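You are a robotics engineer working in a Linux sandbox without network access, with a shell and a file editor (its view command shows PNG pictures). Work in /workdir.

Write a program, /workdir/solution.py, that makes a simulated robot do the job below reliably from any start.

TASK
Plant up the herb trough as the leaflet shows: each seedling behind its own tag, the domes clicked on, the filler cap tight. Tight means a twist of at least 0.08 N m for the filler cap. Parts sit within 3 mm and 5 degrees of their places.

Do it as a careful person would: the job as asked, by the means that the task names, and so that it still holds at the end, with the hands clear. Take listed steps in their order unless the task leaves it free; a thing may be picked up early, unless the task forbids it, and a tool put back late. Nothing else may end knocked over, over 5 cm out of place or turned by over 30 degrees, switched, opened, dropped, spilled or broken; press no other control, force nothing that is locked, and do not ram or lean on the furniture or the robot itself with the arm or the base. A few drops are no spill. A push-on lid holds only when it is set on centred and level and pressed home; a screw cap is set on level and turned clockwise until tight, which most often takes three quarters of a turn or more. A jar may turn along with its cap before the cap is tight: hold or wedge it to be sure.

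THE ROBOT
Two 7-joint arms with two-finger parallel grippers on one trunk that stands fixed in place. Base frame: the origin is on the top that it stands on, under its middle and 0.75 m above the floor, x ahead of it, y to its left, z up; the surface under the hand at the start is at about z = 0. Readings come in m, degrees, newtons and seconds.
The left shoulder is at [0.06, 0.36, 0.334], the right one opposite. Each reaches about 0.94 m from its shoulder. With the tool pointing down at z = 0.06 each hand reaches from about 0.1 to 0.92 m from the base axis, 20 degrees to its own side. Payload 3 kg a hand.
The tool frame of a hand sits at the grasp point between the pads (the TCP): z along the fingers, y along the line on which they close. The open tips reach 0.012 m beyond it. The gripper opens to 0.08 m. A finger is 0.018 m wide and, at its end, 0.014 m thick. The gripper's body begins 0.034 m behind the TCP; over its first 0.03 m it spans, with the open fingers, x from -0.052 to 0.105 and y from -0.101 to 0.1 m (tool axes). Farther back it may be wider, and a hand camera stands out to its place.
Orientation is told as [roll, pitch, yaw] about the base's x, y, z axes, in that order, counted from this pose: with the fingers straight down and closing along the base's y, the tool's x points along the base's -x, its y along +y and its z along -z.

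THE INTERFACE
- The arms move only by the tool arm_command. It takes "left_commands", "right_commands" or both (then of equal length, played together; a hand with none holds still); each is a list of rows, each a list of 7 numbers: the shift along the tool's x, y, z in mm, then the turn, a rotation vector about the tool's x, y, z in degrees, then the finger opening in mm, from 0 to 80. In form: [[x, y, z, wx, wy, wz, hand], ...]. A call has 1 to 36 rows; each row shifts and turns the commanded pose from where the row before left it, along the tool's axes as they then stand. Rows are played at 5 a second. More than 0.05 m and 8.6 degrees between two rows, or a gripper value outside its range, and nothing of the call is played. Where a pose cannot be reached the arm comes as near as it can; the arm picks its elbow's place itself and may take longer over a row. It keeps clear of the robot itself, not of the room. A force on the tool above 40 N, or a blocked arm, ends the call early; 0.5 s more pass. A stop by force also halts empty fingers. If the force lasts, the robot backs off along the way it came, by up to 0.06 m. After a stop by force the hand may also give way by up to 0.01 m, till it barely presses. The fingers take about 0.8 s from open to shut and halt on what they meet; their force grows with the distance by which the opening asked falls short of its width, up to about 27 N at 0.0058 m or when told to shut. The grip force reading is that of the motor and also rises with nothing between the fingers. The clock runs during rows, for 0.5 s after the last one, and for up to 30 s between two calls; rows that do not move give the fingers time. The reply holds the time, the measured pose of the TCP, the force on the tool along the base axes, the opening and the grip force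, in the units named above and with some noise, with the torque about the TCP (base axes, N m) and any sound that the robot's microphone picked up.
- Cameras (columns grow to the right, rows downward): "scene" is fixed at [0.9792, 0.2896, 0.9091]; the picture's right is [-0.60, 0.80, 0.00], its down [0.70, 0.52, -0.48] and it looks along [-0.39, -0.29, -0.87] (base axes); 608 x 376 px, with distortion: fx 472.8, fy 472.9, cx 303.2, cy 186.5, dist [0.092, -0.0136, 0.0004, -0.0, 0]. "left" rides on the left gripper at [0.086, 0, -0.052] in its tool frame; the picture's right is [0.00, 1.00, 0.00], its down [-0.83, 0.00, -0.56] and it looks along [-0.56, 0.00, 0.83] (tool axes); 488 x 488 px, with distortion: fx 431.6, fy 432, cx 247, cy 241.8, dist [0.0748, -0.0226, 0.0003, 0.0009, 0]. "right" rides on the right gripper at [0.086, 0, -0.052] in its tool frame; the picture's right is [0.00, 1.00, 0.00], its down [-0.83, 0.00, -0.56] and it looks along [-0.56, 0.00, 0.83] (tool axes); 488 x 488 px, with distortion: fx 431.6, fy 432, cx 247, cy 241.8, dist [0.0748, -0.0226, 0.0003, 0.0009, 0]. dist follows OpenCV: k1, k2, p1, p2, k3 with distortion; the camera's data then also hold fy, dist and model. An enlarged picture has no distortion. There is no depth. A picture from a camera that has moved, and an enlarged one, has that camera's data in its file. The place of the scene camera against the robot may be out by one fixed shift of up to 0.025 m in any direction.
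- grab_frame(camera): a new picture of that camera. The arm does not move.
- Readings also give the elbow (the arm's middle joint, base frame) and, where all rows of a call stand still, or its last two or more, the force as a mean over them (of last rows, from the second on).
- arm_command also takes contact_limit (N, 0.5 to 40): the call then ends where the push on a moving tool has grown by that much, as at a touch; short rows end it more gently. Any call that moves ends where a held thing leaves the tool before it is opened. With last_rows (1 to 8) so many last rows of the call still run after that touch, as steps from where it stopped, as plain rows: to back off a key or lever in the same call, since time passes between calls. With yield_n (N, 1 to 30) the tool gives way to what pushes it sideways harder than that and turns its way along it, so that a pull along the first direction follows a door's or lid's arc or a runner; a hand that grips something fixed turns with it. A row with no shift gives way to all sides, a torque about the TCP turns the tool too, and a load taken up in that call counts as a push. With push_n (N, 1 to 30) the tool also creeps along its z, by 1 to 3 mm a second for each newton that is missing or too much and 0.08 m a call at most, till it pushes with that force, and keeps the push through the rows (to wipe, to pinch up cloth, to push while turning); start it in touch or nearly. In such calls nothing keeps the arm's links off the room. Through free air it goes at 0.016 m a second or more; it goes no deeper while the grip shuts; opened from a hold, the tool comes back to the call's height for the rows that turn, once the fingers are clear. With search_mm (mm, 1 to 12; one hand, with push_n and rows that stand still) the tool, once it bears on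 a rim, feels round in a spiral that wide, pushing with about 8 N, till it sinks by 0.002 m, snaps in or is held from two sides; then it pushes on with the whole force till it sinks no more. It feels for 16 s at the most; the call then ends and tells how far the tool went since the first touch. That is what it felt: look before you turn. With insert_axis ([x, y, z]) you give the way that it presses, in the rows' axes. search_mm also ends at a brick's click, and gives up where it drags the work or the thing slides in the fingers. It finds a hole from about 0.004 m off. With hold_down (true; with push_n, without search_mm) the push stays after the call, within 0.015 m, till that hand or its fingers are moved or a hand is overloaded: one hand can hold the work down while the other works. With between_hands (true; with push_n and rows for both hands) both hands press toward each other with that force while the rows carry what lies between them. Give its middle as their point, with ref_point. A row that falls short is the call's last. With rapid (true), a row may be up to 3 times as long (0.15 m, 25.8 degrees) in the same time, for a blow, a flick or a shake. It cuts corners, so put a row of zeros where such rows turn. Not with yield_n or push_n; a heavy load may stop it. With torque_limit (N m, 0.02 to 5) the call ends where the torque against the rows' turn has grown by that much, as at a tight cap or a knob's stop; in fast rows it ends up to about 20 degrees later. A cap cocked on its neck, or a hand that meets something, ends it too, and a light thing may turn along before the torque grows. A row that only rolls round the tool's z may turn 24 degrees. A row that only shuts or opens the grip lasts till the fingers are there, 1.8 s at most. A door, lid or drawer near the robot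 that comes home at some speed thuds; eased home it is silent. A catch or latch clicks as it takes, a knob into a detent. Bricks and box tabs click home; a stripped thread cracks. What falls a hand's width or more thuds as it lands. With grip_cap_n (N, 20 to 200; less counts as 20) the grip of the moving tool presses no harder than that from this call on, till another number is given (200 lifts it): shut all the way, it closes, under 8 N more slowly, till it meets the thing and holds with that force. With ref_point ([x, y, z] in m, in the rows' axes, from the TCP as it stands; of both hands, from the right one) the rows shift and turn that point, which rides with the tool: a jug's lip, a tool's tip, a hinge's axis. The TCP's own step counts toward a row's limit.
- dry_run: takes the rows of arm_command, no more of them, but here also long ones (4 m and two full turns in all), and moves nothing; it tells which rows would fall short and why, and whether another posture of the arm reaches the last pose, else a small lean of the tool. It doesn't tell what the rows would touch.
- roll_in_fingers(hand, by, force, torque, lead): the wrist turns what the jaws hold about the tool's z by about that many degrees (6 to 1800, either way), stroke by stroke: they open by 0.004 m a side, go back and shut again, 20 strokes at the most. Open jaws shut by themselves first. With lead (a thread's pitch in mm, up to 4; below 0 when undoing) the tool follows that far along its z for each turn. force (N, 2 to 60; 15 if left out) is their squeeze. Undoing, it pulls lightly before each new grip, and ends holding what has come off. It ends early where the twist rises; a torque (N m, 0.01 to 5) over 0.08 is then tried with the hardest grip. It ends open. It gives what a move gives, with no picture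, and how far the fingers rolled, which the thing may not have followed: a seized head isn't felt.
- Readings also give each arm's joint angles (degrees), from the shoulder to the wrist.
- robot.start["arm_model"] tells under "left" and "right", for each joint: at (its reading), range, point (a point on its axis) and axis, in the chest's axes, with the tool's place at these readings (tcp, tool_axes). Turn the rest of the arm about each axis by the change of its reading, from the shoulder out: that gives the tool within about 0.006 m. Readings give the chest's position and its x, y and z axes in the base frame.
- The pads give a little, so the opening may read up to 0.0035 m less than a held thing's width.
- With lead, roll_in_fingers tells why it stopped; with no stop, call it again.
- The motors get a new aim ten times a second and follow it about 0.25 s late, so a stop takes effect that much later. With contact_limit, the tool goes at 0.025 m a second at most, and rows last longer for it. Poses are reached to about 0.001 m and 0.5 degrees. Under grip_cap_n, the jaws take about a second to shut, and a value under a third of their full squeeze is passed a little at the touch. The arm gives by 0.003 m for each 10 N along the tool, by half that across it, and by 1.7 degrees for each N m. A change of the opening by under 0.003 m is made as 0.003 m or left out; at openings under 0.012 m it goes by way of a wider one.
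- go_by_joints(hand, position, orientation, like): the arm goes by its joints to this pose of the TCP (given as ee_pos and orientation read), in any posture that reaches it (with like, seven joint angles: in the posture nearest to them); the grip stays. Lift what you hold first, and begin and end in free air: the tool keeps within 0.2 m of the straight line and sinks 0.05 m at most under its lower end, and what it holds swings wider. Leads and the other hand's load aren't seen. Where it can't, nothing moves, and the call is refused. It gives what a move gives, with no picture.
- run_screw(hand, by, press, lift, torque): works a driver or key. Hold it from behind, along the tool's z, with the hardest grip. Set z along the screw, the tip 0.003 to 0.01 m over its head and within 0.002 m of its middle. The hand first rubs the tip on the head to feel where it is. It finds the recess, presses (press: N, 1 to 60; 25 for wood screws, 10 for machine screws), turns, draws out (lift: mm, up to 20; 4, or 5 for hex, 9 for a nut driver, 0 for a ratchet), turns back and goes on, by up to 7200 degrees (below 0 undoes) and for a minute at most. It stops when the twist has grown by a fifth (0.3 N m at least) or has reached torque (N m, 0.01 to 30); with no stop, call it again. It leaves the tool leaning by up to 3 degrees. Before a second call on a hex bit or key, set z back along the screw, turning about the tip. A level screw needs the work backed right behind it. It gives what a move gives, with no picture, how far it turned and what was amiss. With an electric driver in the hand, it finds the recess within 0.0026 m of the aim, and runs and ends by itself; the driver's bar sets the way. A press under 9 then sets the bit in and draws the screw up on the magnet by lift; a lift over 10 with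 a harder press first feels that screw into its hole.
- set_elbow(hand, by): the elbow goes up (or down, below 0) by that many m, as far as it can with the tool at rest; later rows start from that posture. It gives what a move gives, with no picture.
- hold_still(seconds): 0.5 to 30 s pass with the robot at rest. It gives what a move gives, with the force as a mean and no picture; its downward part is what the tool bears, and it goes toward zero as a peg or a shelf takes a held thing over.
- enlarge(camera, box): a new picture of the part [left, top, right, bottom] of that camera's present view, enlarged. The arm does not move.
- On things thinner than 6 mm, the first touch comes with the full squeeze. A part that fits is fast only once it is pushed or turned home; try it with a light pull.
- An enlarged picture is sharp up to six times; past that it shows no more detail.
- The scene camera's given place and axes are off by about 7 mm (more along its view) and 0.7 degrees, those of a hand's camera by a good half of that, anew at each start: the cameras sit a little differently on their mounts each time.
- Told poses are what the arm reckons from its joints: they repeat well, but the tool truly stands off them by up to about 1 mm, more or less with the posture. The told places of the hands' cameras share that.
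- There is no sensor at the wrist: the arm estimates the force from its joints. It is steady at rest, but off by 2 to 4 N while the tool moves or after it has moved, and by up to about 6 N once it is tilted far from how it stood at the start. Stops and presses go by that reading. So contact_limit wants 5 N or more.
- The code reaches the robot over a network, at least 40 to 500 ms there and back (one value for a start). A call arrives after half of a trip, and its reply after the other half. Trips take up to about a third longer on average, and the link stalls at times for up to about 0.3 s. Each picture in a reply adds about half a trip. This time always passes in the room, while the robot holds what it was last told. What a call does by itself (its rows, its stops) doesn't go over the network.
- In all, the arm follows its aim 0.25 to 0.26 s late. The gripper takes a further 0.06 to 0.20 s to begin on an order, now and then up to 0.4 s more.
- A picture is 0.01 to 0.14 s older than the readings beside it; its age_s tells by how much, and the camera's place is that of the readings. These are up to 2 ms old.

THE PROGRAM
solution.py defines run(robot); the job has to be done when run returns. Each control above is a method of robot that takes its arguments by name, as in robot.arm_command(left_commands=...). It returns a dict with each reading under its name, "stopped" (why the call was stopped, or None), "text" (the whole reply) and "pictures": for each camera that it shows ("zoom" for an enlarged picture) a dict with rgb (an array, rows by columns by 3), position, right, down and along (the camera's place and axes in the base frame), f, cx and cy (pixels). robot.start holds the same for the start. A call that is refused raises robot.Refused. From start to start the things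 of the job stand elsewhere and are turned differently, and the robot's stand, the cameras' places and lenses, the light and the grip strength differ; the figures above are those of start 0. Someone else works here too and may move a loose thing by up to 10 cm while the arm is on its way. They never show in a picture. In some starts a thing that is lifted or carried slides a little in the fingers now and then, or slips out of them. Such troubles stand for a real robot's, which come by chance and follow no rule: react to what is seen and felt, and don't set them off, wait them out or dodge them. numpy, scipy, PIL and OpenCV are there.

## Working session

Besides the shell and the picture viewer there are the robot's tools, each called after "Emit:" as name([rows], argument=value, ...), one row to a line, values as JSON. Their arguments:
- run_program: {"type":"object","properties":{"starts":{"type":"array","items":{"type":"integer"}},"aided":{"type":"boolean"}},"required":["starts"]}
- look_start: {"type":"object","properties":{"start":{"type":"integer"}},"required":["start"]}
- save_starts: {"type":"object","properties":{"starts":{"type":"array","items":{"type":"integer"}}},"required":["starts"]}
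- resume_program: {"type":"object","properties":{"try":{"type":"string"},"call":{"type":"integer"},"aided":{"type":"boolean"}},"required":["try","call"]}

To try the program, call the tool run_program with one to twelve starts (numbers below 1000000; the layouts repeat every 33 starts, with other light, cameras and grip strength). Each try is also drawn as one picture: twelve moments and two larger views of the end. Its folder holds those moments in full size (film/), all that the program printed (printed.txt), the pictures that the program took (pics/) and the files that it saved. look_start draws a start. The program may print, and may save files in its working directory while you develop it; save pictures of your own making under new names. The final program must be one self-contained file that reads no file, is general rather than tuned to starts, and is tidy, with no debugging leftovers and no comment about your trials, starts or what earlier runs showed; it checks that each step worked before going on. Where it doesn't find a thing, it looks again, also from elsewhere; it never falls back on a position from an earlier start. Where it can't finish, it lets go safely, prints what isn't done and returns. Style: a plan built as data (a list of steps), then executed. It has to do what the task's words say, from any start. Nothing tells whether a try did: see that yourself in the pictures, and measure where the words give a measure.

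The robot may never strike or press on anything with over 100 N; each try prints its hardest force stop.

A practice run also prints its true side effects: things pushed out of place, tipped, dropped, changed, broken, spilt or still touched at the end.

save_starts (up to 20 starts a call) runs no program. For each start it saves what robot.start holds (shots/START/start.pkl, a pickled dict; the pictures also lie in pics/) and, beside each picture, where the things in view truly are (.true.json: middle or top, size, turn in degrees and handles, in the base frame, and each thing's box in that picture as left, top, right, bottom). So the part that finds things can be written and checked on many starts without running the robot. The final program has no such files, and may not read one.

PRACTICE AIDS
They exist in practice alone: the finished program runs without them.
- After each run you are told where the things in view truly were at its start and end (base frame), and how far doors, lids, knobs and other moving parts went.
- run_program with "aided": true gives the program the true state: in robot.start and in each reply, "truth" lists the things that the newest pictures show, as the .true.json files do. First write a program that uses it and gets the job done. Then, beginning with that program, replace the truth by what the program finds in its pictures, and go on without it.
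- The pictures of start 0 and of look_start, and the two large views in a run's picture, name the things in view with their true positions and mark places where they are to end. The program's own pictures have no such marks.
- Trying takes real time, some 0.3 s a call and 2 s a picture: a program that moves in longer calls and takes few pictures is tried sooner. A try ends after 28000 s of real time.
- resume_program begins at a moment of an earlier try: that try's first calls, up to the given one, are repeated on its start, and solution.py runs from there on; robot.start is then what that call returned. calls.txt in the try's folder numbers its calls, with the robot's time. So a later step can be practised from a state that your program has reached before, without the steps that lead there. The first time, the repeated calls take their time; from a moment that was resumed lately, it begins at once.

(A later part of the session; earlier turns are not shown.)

View /workdir/v/a.png

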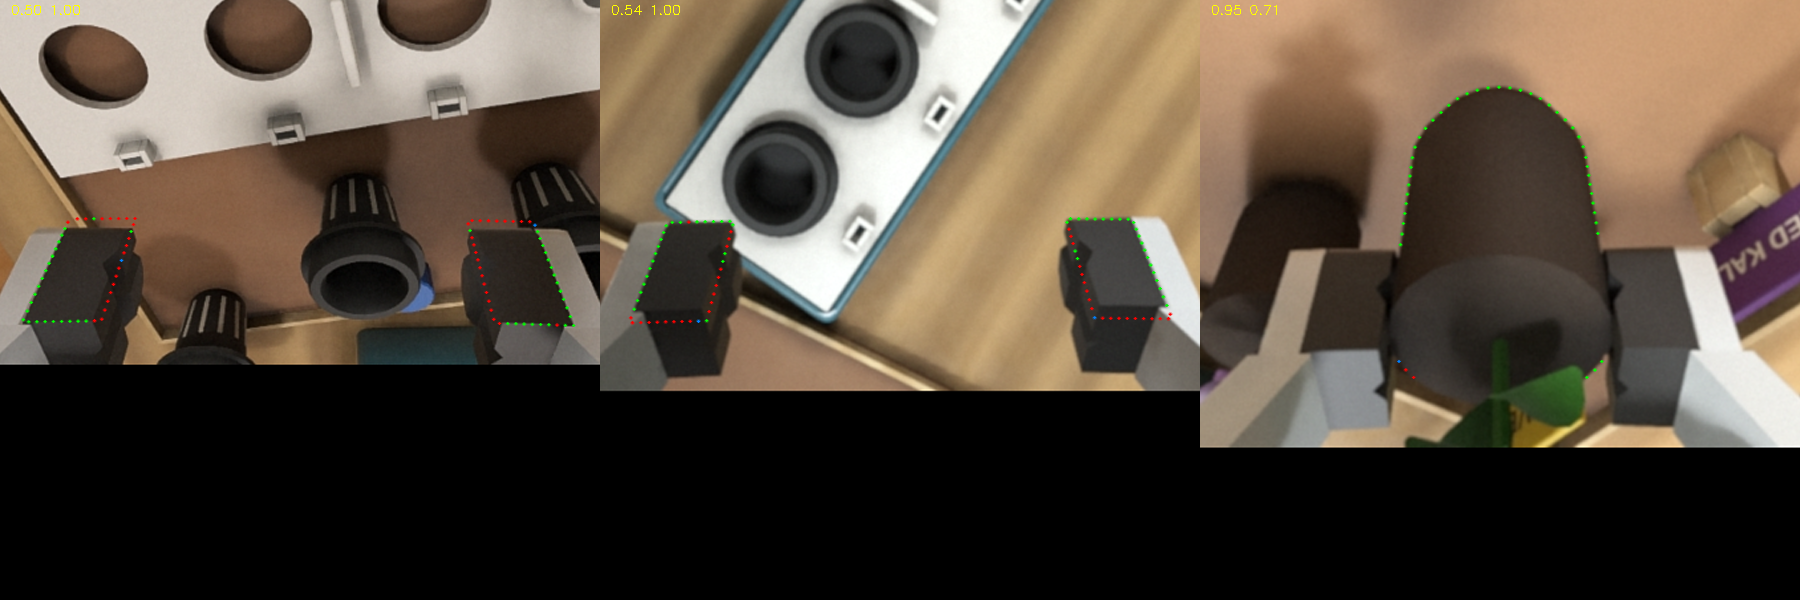

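```bash
cd /workdir && ls && wc -l src/* && cat src/a_head.py src/b_shapes.py
```

```text
__pycache__
base0.py
build.sh
data
dev_collect.py
dev_wrap.py
lg.sh
m1.py
m2.py
m3.py
meas.py
ml.py
mont.py
pics
pv.py
runs
shots
show.py
solution.py
src
start0
t1.py
t2.py
t3.py
t4.py
t5.py
t6.py
t7.py
t8.py
t9.py
t_lib.py
tab.py
tune.py
v
  112 src/a_head.py
  148 src/b_shapes.py
  413 src/c_vision.py
  146 src/d_arm.py
  429 src/e_job.py
 1248 total
"""Plants up the herb trough: deck, filler cap, pots, seedlings, tags, domes.

Lengths are in mm, angles in degrees, poses are 4 x 4 matrices in the base frame.
Things are found by colour and located by fitting their edges in the hand cameras' pictures.
"""
import itertools
from dataclasses import dataclass, field
from functools import cached_property

import cv2
import numpy as np
from scipy.ndimage import gaussian_filter1d
from scipy.spatial import ConvexHull
from scipy.spatial.transform import Rotation


class Trouble(Exception):
    """A step did not go as it should."""


# ---------------------------------------------------------------- geometry

inv = np.linalg.inv
norm = np.linalg.norm
DOWN = np.diag([-1.0, 1.0, -1.0, 1.0])


def shift(x=0.0, y=0.0, z=0.0):
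    pose = np.eye(4)
    pose[:3, 3] = x, y, z
    return pose


def turn(x=0.0, y=0.0, z=0.0):
    pose = np.eye(4)
    pose[:3, :3] = cv2.Rodrigues(np.radians([float(x), float(y), float(z)]))[0]
    return pose


def turn_of(pose):
    return Rotation.from_matrix(pose[:3, :3]).as_rotvec(degrees=True)


def carry(pose, points):
    return np.asarray(points, float) @ pose[:3, :3].T + pose[:3, 3]


def nudged(pose, step):
    """The pose shifted by step[:3] and turned about its own origin by step[3:]."""
    result = turn(*step[3:]) @ pose
    result[:3, 3] = pose[:3, 3] + step[:3]
    return result


def at_height(pose, z):
    return shift(z=z - pose[2, 3]) @ pose


def wrapped(angle):
    return (angle + 180.0) % 360.0 - 180.0


def heading(vector):
    return float(np.degrees(np.arctan2(vector[1], vector[0])))


def tilt_of(pose):
    return float(np.degrees(np.arccos(np.clip(pose[2, 2], -1, 1))))


def lean_and_yaw(pose):
    """Splits an orientation into a yaw and the lean (a rotation vector) that follows it."""
    axis = np.array([-pose[1, 2], pose[0, 2] + 1e-12, 0.0])
    lean = axis / norm(axis) * tilt_of(pose)
    return lean, heading((turn(*-lean) @ pose)[:, 0])


def yaw_of(pose):
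    return lean_and_yaw(pose)[1]


def upright(pose):
    return shift(*pose[:3, 3]) @ turn(z=yaw_of(pose))


def apart(a, b):
    """Distance between two poses as seen from above."""
    return float(norm(a[:2, 3] - b[:2, 3]))


def ring(radius, z, x=0.0, y=0.0, count=36):
    angles = np.linspace(0, 2 * np.pi, count, endpoint=False)
    return np.c_[x + radius * np.cos(angles), y + radius * np.sin(angles), np.full(count, z)]


def lathe(*profile, x=0.0, y=0.0):
    return np.vstack([ring(radius, z, x, y, 48) for radius, z in profile])


def box(xs, ys, zs):
    return np.array(list(itertools.product(xs, ys, zs)), float)


def frame(x, y, half_x, half_y, z):
    return np.array([[x - half_x, y - half_y, z], [x + half_x, y - half_y, z],
                     [x + half_x, y + half_y, z], [x - half_x, y + half_y, z]], float)


def span(low, high, step):
    return np.linspace(low, high, int(np.ceil((high - low) / step)) + 1)



# ---------------------------------------------------------------- shapes

# A tint weighs log red, green and blue so that it drops by about 1 across a thing's outline.
WHITE = np.array([0.6, 0.3, 0.6])
DARK = np.array([-0.6, -0.4, -0.2])
PEAT = np.array([-1.0, -0.3, 0.0])
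TEAL = np.array([-1.2, 0.4, 0.8])
BLUE = np.array([-1.0, -0.3, 1.3])
GLASS = np.array([-6.0, 1.5, 0.7])
MINT = np.array([-1.5, 3.0, 0.0])
GREEN = np.array([-1.5, 2.0, -0.5])
YELLOW = np.array([0.0, 2.0, -1.6])
PURPLE = np.array([0.0, -2.0, 1.7])


class Solid:
    """A convex piece of a thing; with a tint, its silhouette is looked for in pictures."""

    def __init__(self, points, tint=None):
        hull = ConvexHull(points)
        self.points, self.tint = points[hull.vertices], tint
        self.faces = np.unique(hull.equations.round(4), axis=0)
        self.triangles = points[hull.simplices]

    def entry(self, eye, points, margin):
        """Where each sight line enters, in mm beyond its point; infinite where it misses."""
        lines = points - eye
        rate = lines @ self.faces[:, :3].T + 1e-9
        share = (margin - self.faces[:, :3] @ eye - self.faces[:, 3]) / rate
        enter = np.where(rate < 0, share, 0).max(axis=1)
        leave = np.where(rate > 0, share, np.inf).min(axis=1)
        return np.where(enter < leave, (enter - 1) * norm(lines, axis=1), np.inf)

    def skin(self, spacing):
        """Points spread over the surface."""
        found = []
        for a, b, c in self.triangles:
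            shares = span(0, 1, spacing / max(norm(b - a), norm(c - a)))
            u, v = (grid.ravel() for grid in np.meshgrid(shares, shares))
            found.append((a + np.outer(u, b - a) + np.outer(v, c - a))[u + v < 1.001])
        found = np.vstack(found)
        return found[np.unique((found / spacing).round(), axis=0, return_index=True)[1]]


@dataclass
class Loop:
    """A closed edge, with the tint inside it."""
    points: np.ndarray
    tint: np.ndarray
    wall: float = 0.0  # depth of the wall that drops from it: outside it, or (below 0) inside
    owner: Solid = None


@dataclass(eq=False)
class Shape:
    """The form and look of one kind of thing, about its own origin with z up."""
    solids: list  # the first one bears its paint
    marks: list = field(default_factory=list)  # edges other than silhouettes

    def __post_init__(self):
        self.corners = np.vstack([solid.points for solid in self.solids])
        self.middle = (self.corners.min(axis=0) + self.corners.max(axis=0)) / 2
        self.radius = norm(self.corners - self.middle, axis=1).max()

    @cached_property
    def skin(self):
        return np.vstack([solid.skin(max(3.0, self.radius / 25)) for solid in self.solids])


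HOLES = {"basil": -90.0, "chive": -20.0, "red kale": 50.0}
HOLE_Y, SOCKET_Y, NECK_X = 8.0, -38.0, 108.0

TROUGH = Shape([Solid(np.vstack([box((-136, 136), (-52, 52), (0, 62)),
                                 box((-138, 138), (-52, 52), (2, 60)),
                                 box((-136, 136), (-54, 54), (2, 60))]), TEAL)])
LEAFLET = Shape([Solid(np.vstack([frame(0, 0, 210, 96, 0), frame(0, 0, 210, 2, 265)]), WHITE)])
DECK = Shape(
    [Solid(box((-132, 132), (-48, 48), (-4, 0))), Solid(box((12.5, 17.5), (-12, 28), (0, 18))),
     Solid(lathe((11, 0), (11, 10.2), x=NECK_X, y=HOLE_Y)),
     *(Solid(box((x - 7.5, x + 7.5), (-43, -33), (0, 8))) for x in HOLES.values())],
    [Loop(frame(0, 0, 132, 48, 0), WHITE, 4), Loop(ring(7.85, 10.2, NECK_X, HOLE_Y), -WHITE, -4),
     *(Loop(ring(21.6, 0, x, HOLE_Y), -WHITE, -4) for x in HOLES.values()),
     *(Loop(frame(x, SOCKET_Y, 4.5, 2, 8), -WHITE, -4) for x in HOLES.values())])
CAP = Shape([Solid(lathe((14.6, 0), (14.6, 16)), BLUE)])
POT = Shape([Solid(lathe((28.5, 38.5), (28.5, 42.2)), DARK),
             Solid(lathe((24.8, 42.2), (23.8, 53)), DARK),
             Solid(lathe((16.5, 0), (20.2, 38.5)), DARK)],
            [Loop(ring(19.6, 53), 3 * DARK, -2)])
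SEEDLING = Shape([Solid(lathe((6, 37), (13, 50), (12, 63))),
                  Solid(lathe((13.5, 0), (16.5, 6), (16.5, 37)), PEAT)])
DOME = Shape([Solid(lathe((7, 69), (7, 82), (6, 83)), MINT),
              Solid(lathe((27.4, 8), (27.4, 49), (25, 59), (18, 65.5), (7, 69)), GLASS),
              Solid(lathe((28.7, 0), (28.7, 8)), GLASS)])
RACK = Shape([Solid(box((-10, 10), (-8, 8), (-1, 18)))])


def tag_shape(tint, *more):
    return Shape([Solid(box((-20, 20), (-1.5, 1.5), (18.3, 38)), tint),
                  Solid(box((-4, 4), (-1.5, 1.5), (0, 18.3)), tint), *more])


def pads_shape(width):
    """The faces of the finger pads that a hand's own camera sees, in the tool frame."""
    return Shape([Solid(box((-8, 8), (-width / 2, width / 2), (-5, 11)))],
                 [Loop(carry(turn(y=90), frame(-3.25, side * (width / 2 + 5.5), 8.75, 5.5, 9)), DARK)
                  for side in (-1, 1)])


# A paint is a range of log(red / green), log(blue / green) and lightness against the picture's.
PAINTS = {
    "white": ((-0.14, -0.2, 0.12), (0.13, 0.12, 3)), "paper": ((-0.14, -0.19, -0.4), (0.1, 0.1, 3)),
    "teal": ((-2, -0.2, -3), (-0.12, 0.25, 3)), "blue": ((-2, 0.12, -3), (-0.08, 2, 3)),
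    "black": ((-0.12, -0.2, -3), (0.1, 0.1, -0.3)), "mint": ((-0.4, -0.36, 0.15), (0.0, 0.03, 3)),
    "green": ((-2, -3, -3), (-0.3, -0.45, 3)), "olive": ((-0.33, -3, -3), (-0.03, -0.5, 3)),
    "purple": ((0.15, 0.12, -3), (2, 2, 3)), "yellow": ((-0.08, -3, -0.6), (0.36, -0.7, 3)),
    "lime": ((-2, -3, -3), (-0.12, -0.35, 3)),
}


@dataclass(eq=False)
class Kind:
    """What a sort of thing looks like."""
    name: str
    shape: Shape
    paint: str
    level: float  # height on the thing at which its paint shows
    patch: float = 0.0  # radius of that patch of paint; none for the large oblong things
    standing: Shape = None  # its shape where it stands in a rack


KINDS = {kind.name: kind for kind in [
    Kind("trough", TROUGH, "teal", 62), Kind("deck", DECK, "white", 0),
    Kind("leaflet", LEAFLET, "paper", 0), Kind("filler cap", CAP, "blue", 12, 15),
    Kind("pot", POT, "black", 42, 28), Kind("dome", DOME, "mint", 77, 7),
    *(Kind(f"{herb} seedling", SEEDLING, paint, 52, 12)
      for herb, paint in zip(HOLES, ("green", "olive", "purple"))),
    *(Kind(f"{herb} tag", tag_shape(tint), paint, 32, 12, tag_shape(tint, *RACK.solids))
      for herb, paint, tint in zip(HOLES, ("lime", "yellow", "purple"), (GREEN, YELLOW, PURPLE))),
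]}


@dataclass(eq=False)
class Thing:
    kind: Kind
    shape: Shape
    pose: np.ndarray = None  # None while it is not known where the thing is
    state: str = "loose"  # or "held", "seated" or "fixed"
```

```bash
cd /workdir && cat src/c_vision.py
```

```text
# ---------------------------------------------------------------- pictures

def camera_pose(picture):
    pose = shift(*(1000 * np.asarray(picture["position"])))
    axes = np.column_stack([picture["right"], picture["down"], picture["along"]])
    pose[:3, :3] = Rotation.from_matrix(axes).as_matrix()
    return pose


def sampled(image, pixels):
    """The image's values at a table of pixel positions."""
    return cv2.remap(image, pixels.astype(np.float32), None, cv2.INTER_LINEAR,
                     borderMode=cv2.BORDER_REPLICATE)


class View:
    """One picture of a hand camera."""

    def __init__(self, picture, trim, fingers):
        self.picture, self.fingers = picture, fingers
        self.rgb = picture["rgb"].astype(np.float32) + 12
        self.log = np.log(self.rgb)
        self.told = camera_pose(picture)
        self.pose = self.told @ trim
        self.eye = self.pose[:3, 3]
        self.slopes = {}

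    def project(self, points, camera=None):
        local = carry(inv(self.pose if camera is None else camera), points)
        x, y = np.clip(local[:, :2] / np.maximum(local[:, 2:], 1.0), -9, 9).T
        lens = self.picture
        k1, k2, p1, p2, k3 = lens.get("dist", np.zeros(5))
        r2 = np.minimum(x * x + y * y, 1.0)
        bulge = 1 + r2 * (k1 + r2 * (k2 + r2 * k3)) + 2 * p1 * y + 2 * p2 * x
        return np.c_[lens["cx"] + lens["f"] * (x * bulge + p2 * r2),
                     lens["cy"] + lens.get("fy", lens["f"]) * (y * bulge + p1 * r2)]

    def onto(self, pixels, height):
        """The points at that height which show at these pixels."""
        lens = self.picture
        flat = (np.reshape(pixels, (-1, 1, 2)) - (lens["cx"], lens["cy"])) / lens["f"]
        flat = cv2.undistortPoints(flat, np.eye(3), lens.get("dist"))[:, 0]
        lines = np.c_[flat, np.ones(len(flat))] @ self.pose[:3, :3].T
        return self.eye + lines * (height - self.eye[2]) / np.minimum(lines[:, 2:], -0.05)

    @cached_property
    def colours(self):
        """Each pixel's paint values; the wood's yellow tells how washed out the picture is."""
        soft = cv2.GaussianBlur(self.log, (0, 0), 0.8)
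        hues, light = soft[..., ::2] - soft[..., 1:2], soft.mean(axis=2)
        vividness = np.clip(np.percentile(hues[..., 1], 15) / -0.4, 0.7, 1.1)
        return np.dstack([hues / vividness, light - np.median(light)])

    def painted(self, paint):
        """1 where the picture has that paint, else 0."""
        return cv2.inRange(self.colours, *np.array(PAINTS[paint], float)) & 1

    def scale(self, point):
        """Pixels for each mm at that point."""
        return self.picture["f"] / max(carry(inv(self.pose), point)[2], 60.0)

    def shows(self, points, others=()):
        """Which points lie in the picture, hidden neither by the fingers nor by other things."""
        pixels = self.project(points)
        free = ((pixels > 4) & (pixels < np.array(self.rgb.shape[1::-1]) - 5)).all(axis=1)
        for finger in self.fingers:
            free &= finger.entry(self.eye, points, 0.0) > 0
        for other in others:
            back = inv(other.pose)
            eye, local = carry(back, self.eye), carry(back, points)
            lines = (local - eye) / norm(local - eye, axis=1, keepdims=True)
            near = norm(np.cross(lines, other.shape.middle - eye), axis=1) < other.shape.radius
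            for solid in other.shape.solids if near.any() else ():
                free[near] &= solid.entry(eye, local[near], 1.5) > -5
        return free

    def slope(self, blur):
        """Steps of the log colours across columns and rows, at that blur."""
        if blur not in self.slopes:
            soft = cv2.GaussianBlur(self.log, (0, 0), blur) * 2.5 * np.hypot(blur, 1)
            self.slopes[blur] = [np.gradient(soft, axis=a).astype(np.float32) for a in (1, 0)]
        return self.slopes[blur]


class Outline:
    """Points along the edges that a shape at some pose should show in a view."""

    def __init__(self, view, shape, pose, others):
        self.view, self.scale = view, view.scale(carry(pose, shape.middle))
        loops = list(shape.marks)
        for solid in shape.solids:
            if solid.tint is not None:
                pixels = view.project(carry(pose, solid.points)).astype(np.float32)
                rim = cv2.convexHull(pixels, returnPoints=False).ravel()
                loops.append(Loop(solid.points[rim], solid.tint, owner=solid))
        spacing = np.clip(shape.radius * self.scale / 22, 2.0, 7.0)
        parts = [self.along(shape, pose, spacing, loop) for loop in loops]
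        points, normals, tints, doubts = (np.concatenate(column) for column in zip(*parts))
        shown = view.shows(carry(pose, points), others)
        self.seen = float(shown.sum() / max(len(shown), 1))
        self.points, self.normals, self.tints = points[shown], normals[shown], tints[shown]
        self.doubts = doubts[shown]
        self.pixels = view.project(carry(pose, self.points))
        self.found, self.contrast = self.pixels, np.zeros(len(self.points))

    def along(self, shape, pose, spacing, loop):
        """Points on a loop, with outward normals, tints and the width of wall seen beside them."""
        def project(points):
            return self.view.project(carry(pose, points))

        pixels = project(loop.points)
        sides = np.roll(pixels, -1, axis=0) - pixels
        edges = np.roll(loop.points, -1, axis=0) - loop.points
        lengths = np.minimum(norm(sides, axis=1), 2 * self.scale * norm(edges, axis=1)) + 1e-6
        stations = np.interp(np.arange(spacing / 2, lengths.sum(), spacing),
                             np.r_[0, lengths.cumsum()], np.arange(len(pixels) + 1))
        index = stations.astype(int)
        points = loop.points[index] + (stations - index)[:, None] * edges[index]
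        ahead = project(points + 1e-3 * edges[index]) - project(points)
        sense = np.sign(np.sum(pixels[:, 0] * sides[:, 1] - pixels[:, 1] * sides[:, 0]))
        normals = sense * ahead[:, ::-1] * (1, -1) / (norm(ahead, axis=1, keepdims=True) + 1e-12)
        wall = project(points - (0, 0, loop.wall)) - project(points)
        doubts = np.sum(wall * normals, axis=1).clip(0, None) / self.scale
        eye, free = carry(inv(pose), self.view.eye), np.ones(len(points), bool)
        for solid in shape.solids:
            if solid is not loop.owner:
                entry = solid.entry(eye, points, -0.2)
                free &= np.isinf(entry) if solid.tint is loop.tint else entry > 0
        return points[free], normals[free], np.tile(loop.tint, (free.sum(), 1)), doubts[free]

    def slide(self, reach):
        """Matches the outline as a whole, at its best shift within that many mm."""
        if len(self.points) < 8:
            return 0.0
        blur = int(np.ceil(reach * self.scale / 9))
        steps = np.arange(-9, 10) * reach * self.scale / 9
        shifts = np.array([s for s in itertools.product(steps, steps) if norm(s) <= steps[-1]])
        drops = 0
        for slope, normal in zip(self.view.slope(blur), self.normals.T):
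            values = sampled(slope, self.pixels[:, None] + shifts)
            drops = drops - np.einsum("nsc,nc->ns", values, self.tints * normal[:, None])
        merits = np.tanh(2 * drops).clip(-0.3, None).mean(axis=0)
        self.found = self.pixels + shifts[merits.argmax()]
        self.contrast = np.ones(len(self.points))
        return float(merits.max())

    def snap(self, reach):
        """Matches each point to the best edge within that many mm across the outline."""
        reach = max(2.0, reach * self.scale)
        across = np.arange(-2 * int(reach + 4), 2 * int(reach + 4) + 1) / 2
        grid = self.pixels[:, None] + across[:, None] * self.normals[:, None]
        sideways = (self.normals[:, ::-1] * (1, -1))[:, None]
        colours = sum(sampled(self.view.rgb, grid + k * sideways) for k in (-1, 0, 1))
        slopes = gaussian_filter1d(colours, 2, axis=1, order=1) / colours.mean(1, keepdims=True)
        drops = -7 * np.einsum("nsc,nc->ns", slopes, self.tints)
        before, here, after = drops[:, :-2], drops[:, 1:-1], drops[:, 2:]
        across = across[1:-1]
        peaks = (here > before) & (here >= after) & (here > 0) & (abs(across) <= reach)
        merits = peaks * np.tanh(2 * here) * np.exp(-(across / reach) ** 2)
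        best = np.arange(len(here)), merits.argmax(axis=1)
        bend = np.minimum(before - 2 * here + after, -1e-6)
        offsets = np.where(peaks, across + (before - after) / bend / 4, 0)[best]
        self.found = self.pixels + offsets[:, None] * self.normals
        self.contrast = (peaks * here)[best]

    def misses(self, pose, camera=None):
        """How far each point lies from its match, in mm."""
        pixels = self.view.project(carry(pose, self.points), camera)
        return np.sum((pixels - self.found) * self.normals, axis=1) / self.scale

    def weights(self, misses, reach):
        """Weak and stray matches count less, and one outline counts like a dozen measurements."""
        trust = np.clip(self.contrast / 0.4, 0, 1) ** 2
        trust = trust / (1 + (misses / max(reach / 3, 0.6 / self.scale)) ** 2)
        return np.sqrt(trust * 12 / max(len(trust), 60)) / (0.1 + 0.15 / self.scale + self.doubts / 2)

    def agreement(self, pose, camera=None):
        """The share of the points that lie on a clear edge."""
        close = abs(self.misses(pose, camera)) < 0.4 + 0.7 / self.scale + self.doubts
        return float(np.sum(close * np.clip(self.contrast / 0.2 - 0.6, 0, 1)) / max(len(close), 12))


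def leeway(position, angle, axes=np.eye(4), pivot=(0, 0, 0)):
    """Weighs a pose's change: how far its pivot may be off along and about each of the axes."""
    sigmas = np.r_[np.broadcast_to(position, 3), np.broadcast_to(angle, 3)]
    lever = np.eye(6)
    lever[:3, 3:] = np.radians(np.cross(np.eye(3), pivot)).T
    return np.kron(np.eye(2), axes[:3, :3].T) @ lever / sigmas[:, None]


def descend(misses, weights, prior, start, rounds=4):
    """Robust Gauss-Newton steps on misses(x), with x drawn toward zero by the prior."""
    x = np.array(start, float)
    for _ in range(rounds):
        now = misses(x)
        rates = np.column_stack([(misses(x + 0.01 * e) - now) / 0.01 for e in np.eye(len(x))])
        w = weights(now)
        x -= np.linalg.lstsq(np.vstack([rates * w[:, None], prior]), np.r_[now * w, prior @ x],
                             rcond=None)[0]
    return x


@dataclass
class Sighting:
    shape: Shape
    pose: np.ndarray
    outline: Outline
    score: float = 0.0


def fit(view, shape, guess, prior, others=(), reach=0.0):
    """The pose near the guess at which the shape's edges lie best on those in the picture."""
    x, pose = np.zeros(6), guess
    for match, span_mm in [(Outline.slide, reach)] * bool(reach) + [
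            (Outline.snap, mm) for mm in (3.0, 2.0, 1.2, 0.8)]:
        outline = Outline(view, shape, pose, others)
        if len(outline.points) < 8:
            return Sighting(shape, guess, outline)
        match(outline, span_mm)
        loose = 9 * span_mm if match is Outline.slide else span_mm
        x = descend(lambda step: outline.misses(nudged(guess, step)),
                    lambda misses: outline.weights(misses, loose), prior, x, 3)
        pose = nudged(guess, x)
    return Sighting(shape, pose, outline, outline.agreement(pose))


def camera_trim(sightings, mount, width):
    """The camera's offset from its told place, and the pose, that best explain the sightings."""
    outlines, first = [sighting.outline for sighting in sightings], sightings[0].pose
    cuts = np.cumsum([len(outline.points) for outline in outlines])[:-1]

    def misses(x):
        return np.concatenate([outline.misses(nudged(first, x[:6]),
                                              outline.view.told @ nudged(np.eye(4), x[6:]))
                               for outline in outlines])

    def weights(values):
        return np.concatenate([outline.weights(part, reach)
                               for outline, part in zip(outlines, np.split(values, cuts))])

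    x, prior = np.zeros(12), np.diag(1 / np.array([30] * 6 + [4, 4, 8] + [0.5] * 3))
    for reach in (100, 3, 1):
        x = descend(misses, weights, prior, x)
    pose, trim = nudged(first, x[:6]), nudged(np.eye(4), x[6:])
    if min(outline.agreement(pose, outline.view.told @ trim) for outline in outlines) < 0.55:
        raise Trouble("the views of the deck do not agree")
    return trim, pose


# ---------------------------------------------------------------- finding things

FLOOR = 4.0  # about the height of the table and of the trays' floors


def resting_leeway(shape, pose):
    """How a loose thing may be placed, given the way in which it rests."""
    if shape is DECK:
        return leeway(20, 8)
    if tilt_of(pose) > 45:
        return leeway((15, 15, 4), (0.5, 7, 15), turn(z=heading(pose[:, 2])))
    return leeway((15, 15, 3), (0.7, 0.7, 10))


def oblong_guesses(view, kind):
    """Poses that put a corner of the thing on a corner of a large area of its paint."""
    base = 20.0 if kind.shape is DECK else 0.0
    scale = view.picture["f"] / (view.eye[2] - base - kind.level)
    mask = cv2.morphologyEx(view.painted(kind.paint), cv2.MORPH_OPEN, np.ones((3, 3)))
    mask = cv2.morphologyEx(mask, cv2.MORPH_CLOSE, np.ones((5, 5)))
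    half = kind.shape.corners.max(axis=0)
    for contour in cv2.findContours(mask, cv2.RETR_EXTERNAL, cv2.CHAIN_APPROX_SIMPLE)[0]:
        if cv2.contourArea(cv2.convexHull(contour)) < 6000 * scale ** 2:
            continue
        corners = view.onto(cv2.approxPolyDP(contour, 3, True), base + kind.level)
        guesses = []
        for a, b in zip(corners, np.roll(corners, -1, axis=0)):
            for quarter in range(4) if norm(b - a) > 60 else ():
                along, across = half[quarter % 2], half[1 - quarter % 2]
                guesses += [(kind.shape, shift(*end[:2], base) @ turn(z=heading(b - a))
                             @ shift(way * along, across) @ turn(z=90 * quarter))
                            for end, way in ((a, 1), (b, -1))]
        yield guesses


def patch_guesses(view, kind, others):
    """For each patch of the thing's paint, the ways in which it could stand or lie there."""
    size = kind.patch * view.picture["f"] / (view.eye[2] - kind.level)
    mask = view.painted(kind.paint).astype(np.float32)
    bumps = cv2.GaussianBlur(mask, (0, 0), 0.7 * size) - cv2.GaussianBlur(mask, (0, 0), 1.6 * size)
    peaks = np.argwhere((bumps > 0.03) & (bumps == cv2.dilate(bumps, np.ones((int(2 * size),) * 2))))
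    peaks = sorted(peaks, key=lambda peak: -bumps[tuple(peak)])
    if kind.standing:
        rests = [(kind.standing, shift(z=6) @ turn(z=yaw)) for yaw in range(0, 180, 15)]
        fallen = shift(z=FLOOR + 1.5) @ turn(y=90) @ turn(z=90)
    else:
        rests = [(kind.shape, shift(z=FLOOR))]
        fallen = shift(z=FLOOR + kind.shape.corners[:, 0].max()) @ turn(y=90)
    rests += [(kind.shape, turn(z=yaw) @ fallen) for yaw in range(0, 360, 20)]
    for peak in peaks[:8]:
        guesses = []
        for shape, rest in rests:
            mark = carry(rest, [0, 0, kind.level])
            guesses.append((shape, shift(*(view.onto(peak[::-1], mark[2])[0] - mark)) @ rest))
        if view.shows(carry(guesses[0][1], [[0, 0, kind.level]]), others)[0]:
            yield guesses


def overlap(a, b):
    """Whether the middle of either thing lies within the other's bounds."""
    for one, other in ((a, b), (b, a)):
        middle = carry(inv(other.pose) @ one.pose, one.shape.middle) - other.shape.middle
        if np.all(abs(middle) < other.shape.corners.max(axis=0) - other.shape.middle + 4):
            return True
    return False


def paint_share(sighting, kind):
    """How much of the part that should bear the kind's paint does so."""
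    view = sighting.outline.view
    pixels = view.project(carry(sighting.pose, sighting.shape.solids[0].points))
    area = np.zeros(view.rgb.shape[:2], np.uint8)
    cv2.fillConvexPoly(area, cv2.convexHull(pixels.round().astype(np.int32)), 1)
    return float((area & view.painted(kind.paint)).sum() / max(area.sum(), 1))


def credit(sighting, kind):
    """How much speaks for a new sighting; 0 if it is not to be believed."""
    outline, paint = sighting.outline, paint_share(sighting, kind)
    clear = outline.normals[outline.contrast > 0.2]
    cornered = np.linalg.eigvalsh(clear.T @ clear)[0] > 4
    least = 0.75 if kind.patch else 0.1 if kind.shape is LEAFLET else 0.45
    if sighting.score < 0.62 or outline.seen < least or paint < 0.1 or not cornered:
        return 0.0
    return sighting.score + 0.3 * outline.seen + 0.5 * paint


def search(view, kind, others):
    """Believable sightings of that kind in a picture taken from above, with their credit."""
    def promise(guess):
        outline = Outline(view, *guess, ())
        return outline.slide(reach) * min(1.0, 0.5 + outline.seen)

    reach, found = 9.0 if kind.patch else 14.0, []
    for guesses in patch_guesses(view, kind, others) if kind.patch else oblong_guesses(view, kind):
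        tries = []
        for shape, pose in sorted(guesses, key=promise)[-3:]:
            pose = fit(view, shape, pose, resting_leeway(shape, pose), others, reach).pose
            tries.append(fit(view, shape, pose, resting_leeway(shape, pose), others))
        found += [(credit(sighting, kind), kind, sighting) for sighting in tries]
    return [entry for entry in found if entry[0]]


class Scene:
    """What is known of the things on the table."""

    def __init__(self):
        self.things = [Thing(kind, kind.shape) for kind in KINDS.values()
                       for _ in range(len(HOLES) if kind.name in ("pot", "dome") else 1)]
        self.trough, self.deck, self.leaflet = self.things[:3]
        self.spots = []  # where round things have stood, so the ground is flat

    def known(self, *but):
        return [thing for thing in self.things if thing.pose is not None and thing not in but]

    def missing(self):
        return [thing for thing in self.things if thing.pose is None]

    def obstacles(self, *but):
        return np.vstack([np.empty((0, 3))] + [carry(thing.pose, thing.shape.skin)
                                               for thing in self.known(*but)])

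    def put(self, thing, pose):
        """Notes a thing's pose; the seated deck takes along all that is seated."""
        if thing is self.deck and thing.state == "seated":
            for rider in self.known(thing):
                if rider.state == "seated" or rider is self.trough:
                    rider.pose = pose @ inv(thing.pose) @ rider.pose
        thing.pose = pose

    def vacate(self, thing):
        """Notes what a thing leaves behind as it is picked up: its rack, or a flat spot."""
        if thing.shape is thing.kind.standing:
            self.things.append(Thing(thing.kind, RACK, thing.pose, "fixed"))
            thing.shape = thing.kind.shape
        elif thing.shape is not DECK and tilt_of(thing.pose) < 5 and thing.pose[2, 3] < 10:
            self.spots.append(thing.pose[:3, 3])

    def free_spots(self, thing):
        around = self.obstacles(thing)
        return [spot for spot in self.spots if norm((around - spot)[:, :2], axis=1).min() > 42]

    def follow(self, view, thing):
        """Looks for a loose thing where it was last seen."""
        prior = resting_leeway(thing.shape, thing.pose)
        return fit(view, thing.shape, thing.pose, prior, self.known(thing), reach=14)

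    def take_in(self, *views):
        """Checks on the loose things that these pictures from above show, and finds missing ones."""
        for view, thing in itertools.product(views, self.things):
            if thing.pose is not None and thing.state == "loose":
                sighting = self.follow(view, thing)
                if sighting.outline.seen > 0.8:
                    thing.pose = sighting.pose if credit(sighting, thing.kind) else None
        for small in (False, True):
            kinds = [kind for kind in KINDS.values() if bool(kind.patch) == small
                     and any(thing.kind is kind for thing in self.missing())]
            found = [entry for view in views for kind in kinds
                     for entry in search(view, kind, self.known())]
            for _, kind, sighting in sorted(found, key=lambda entry: -entry[0]):
                thing = next((thing for thing in self.missing() if thing.kind is kind), None)
                if thing and not any(overlap(sighting, other) for other in self.known()):
                    thing.shape, thing.pose = sighting.shape, sighting.pose
```

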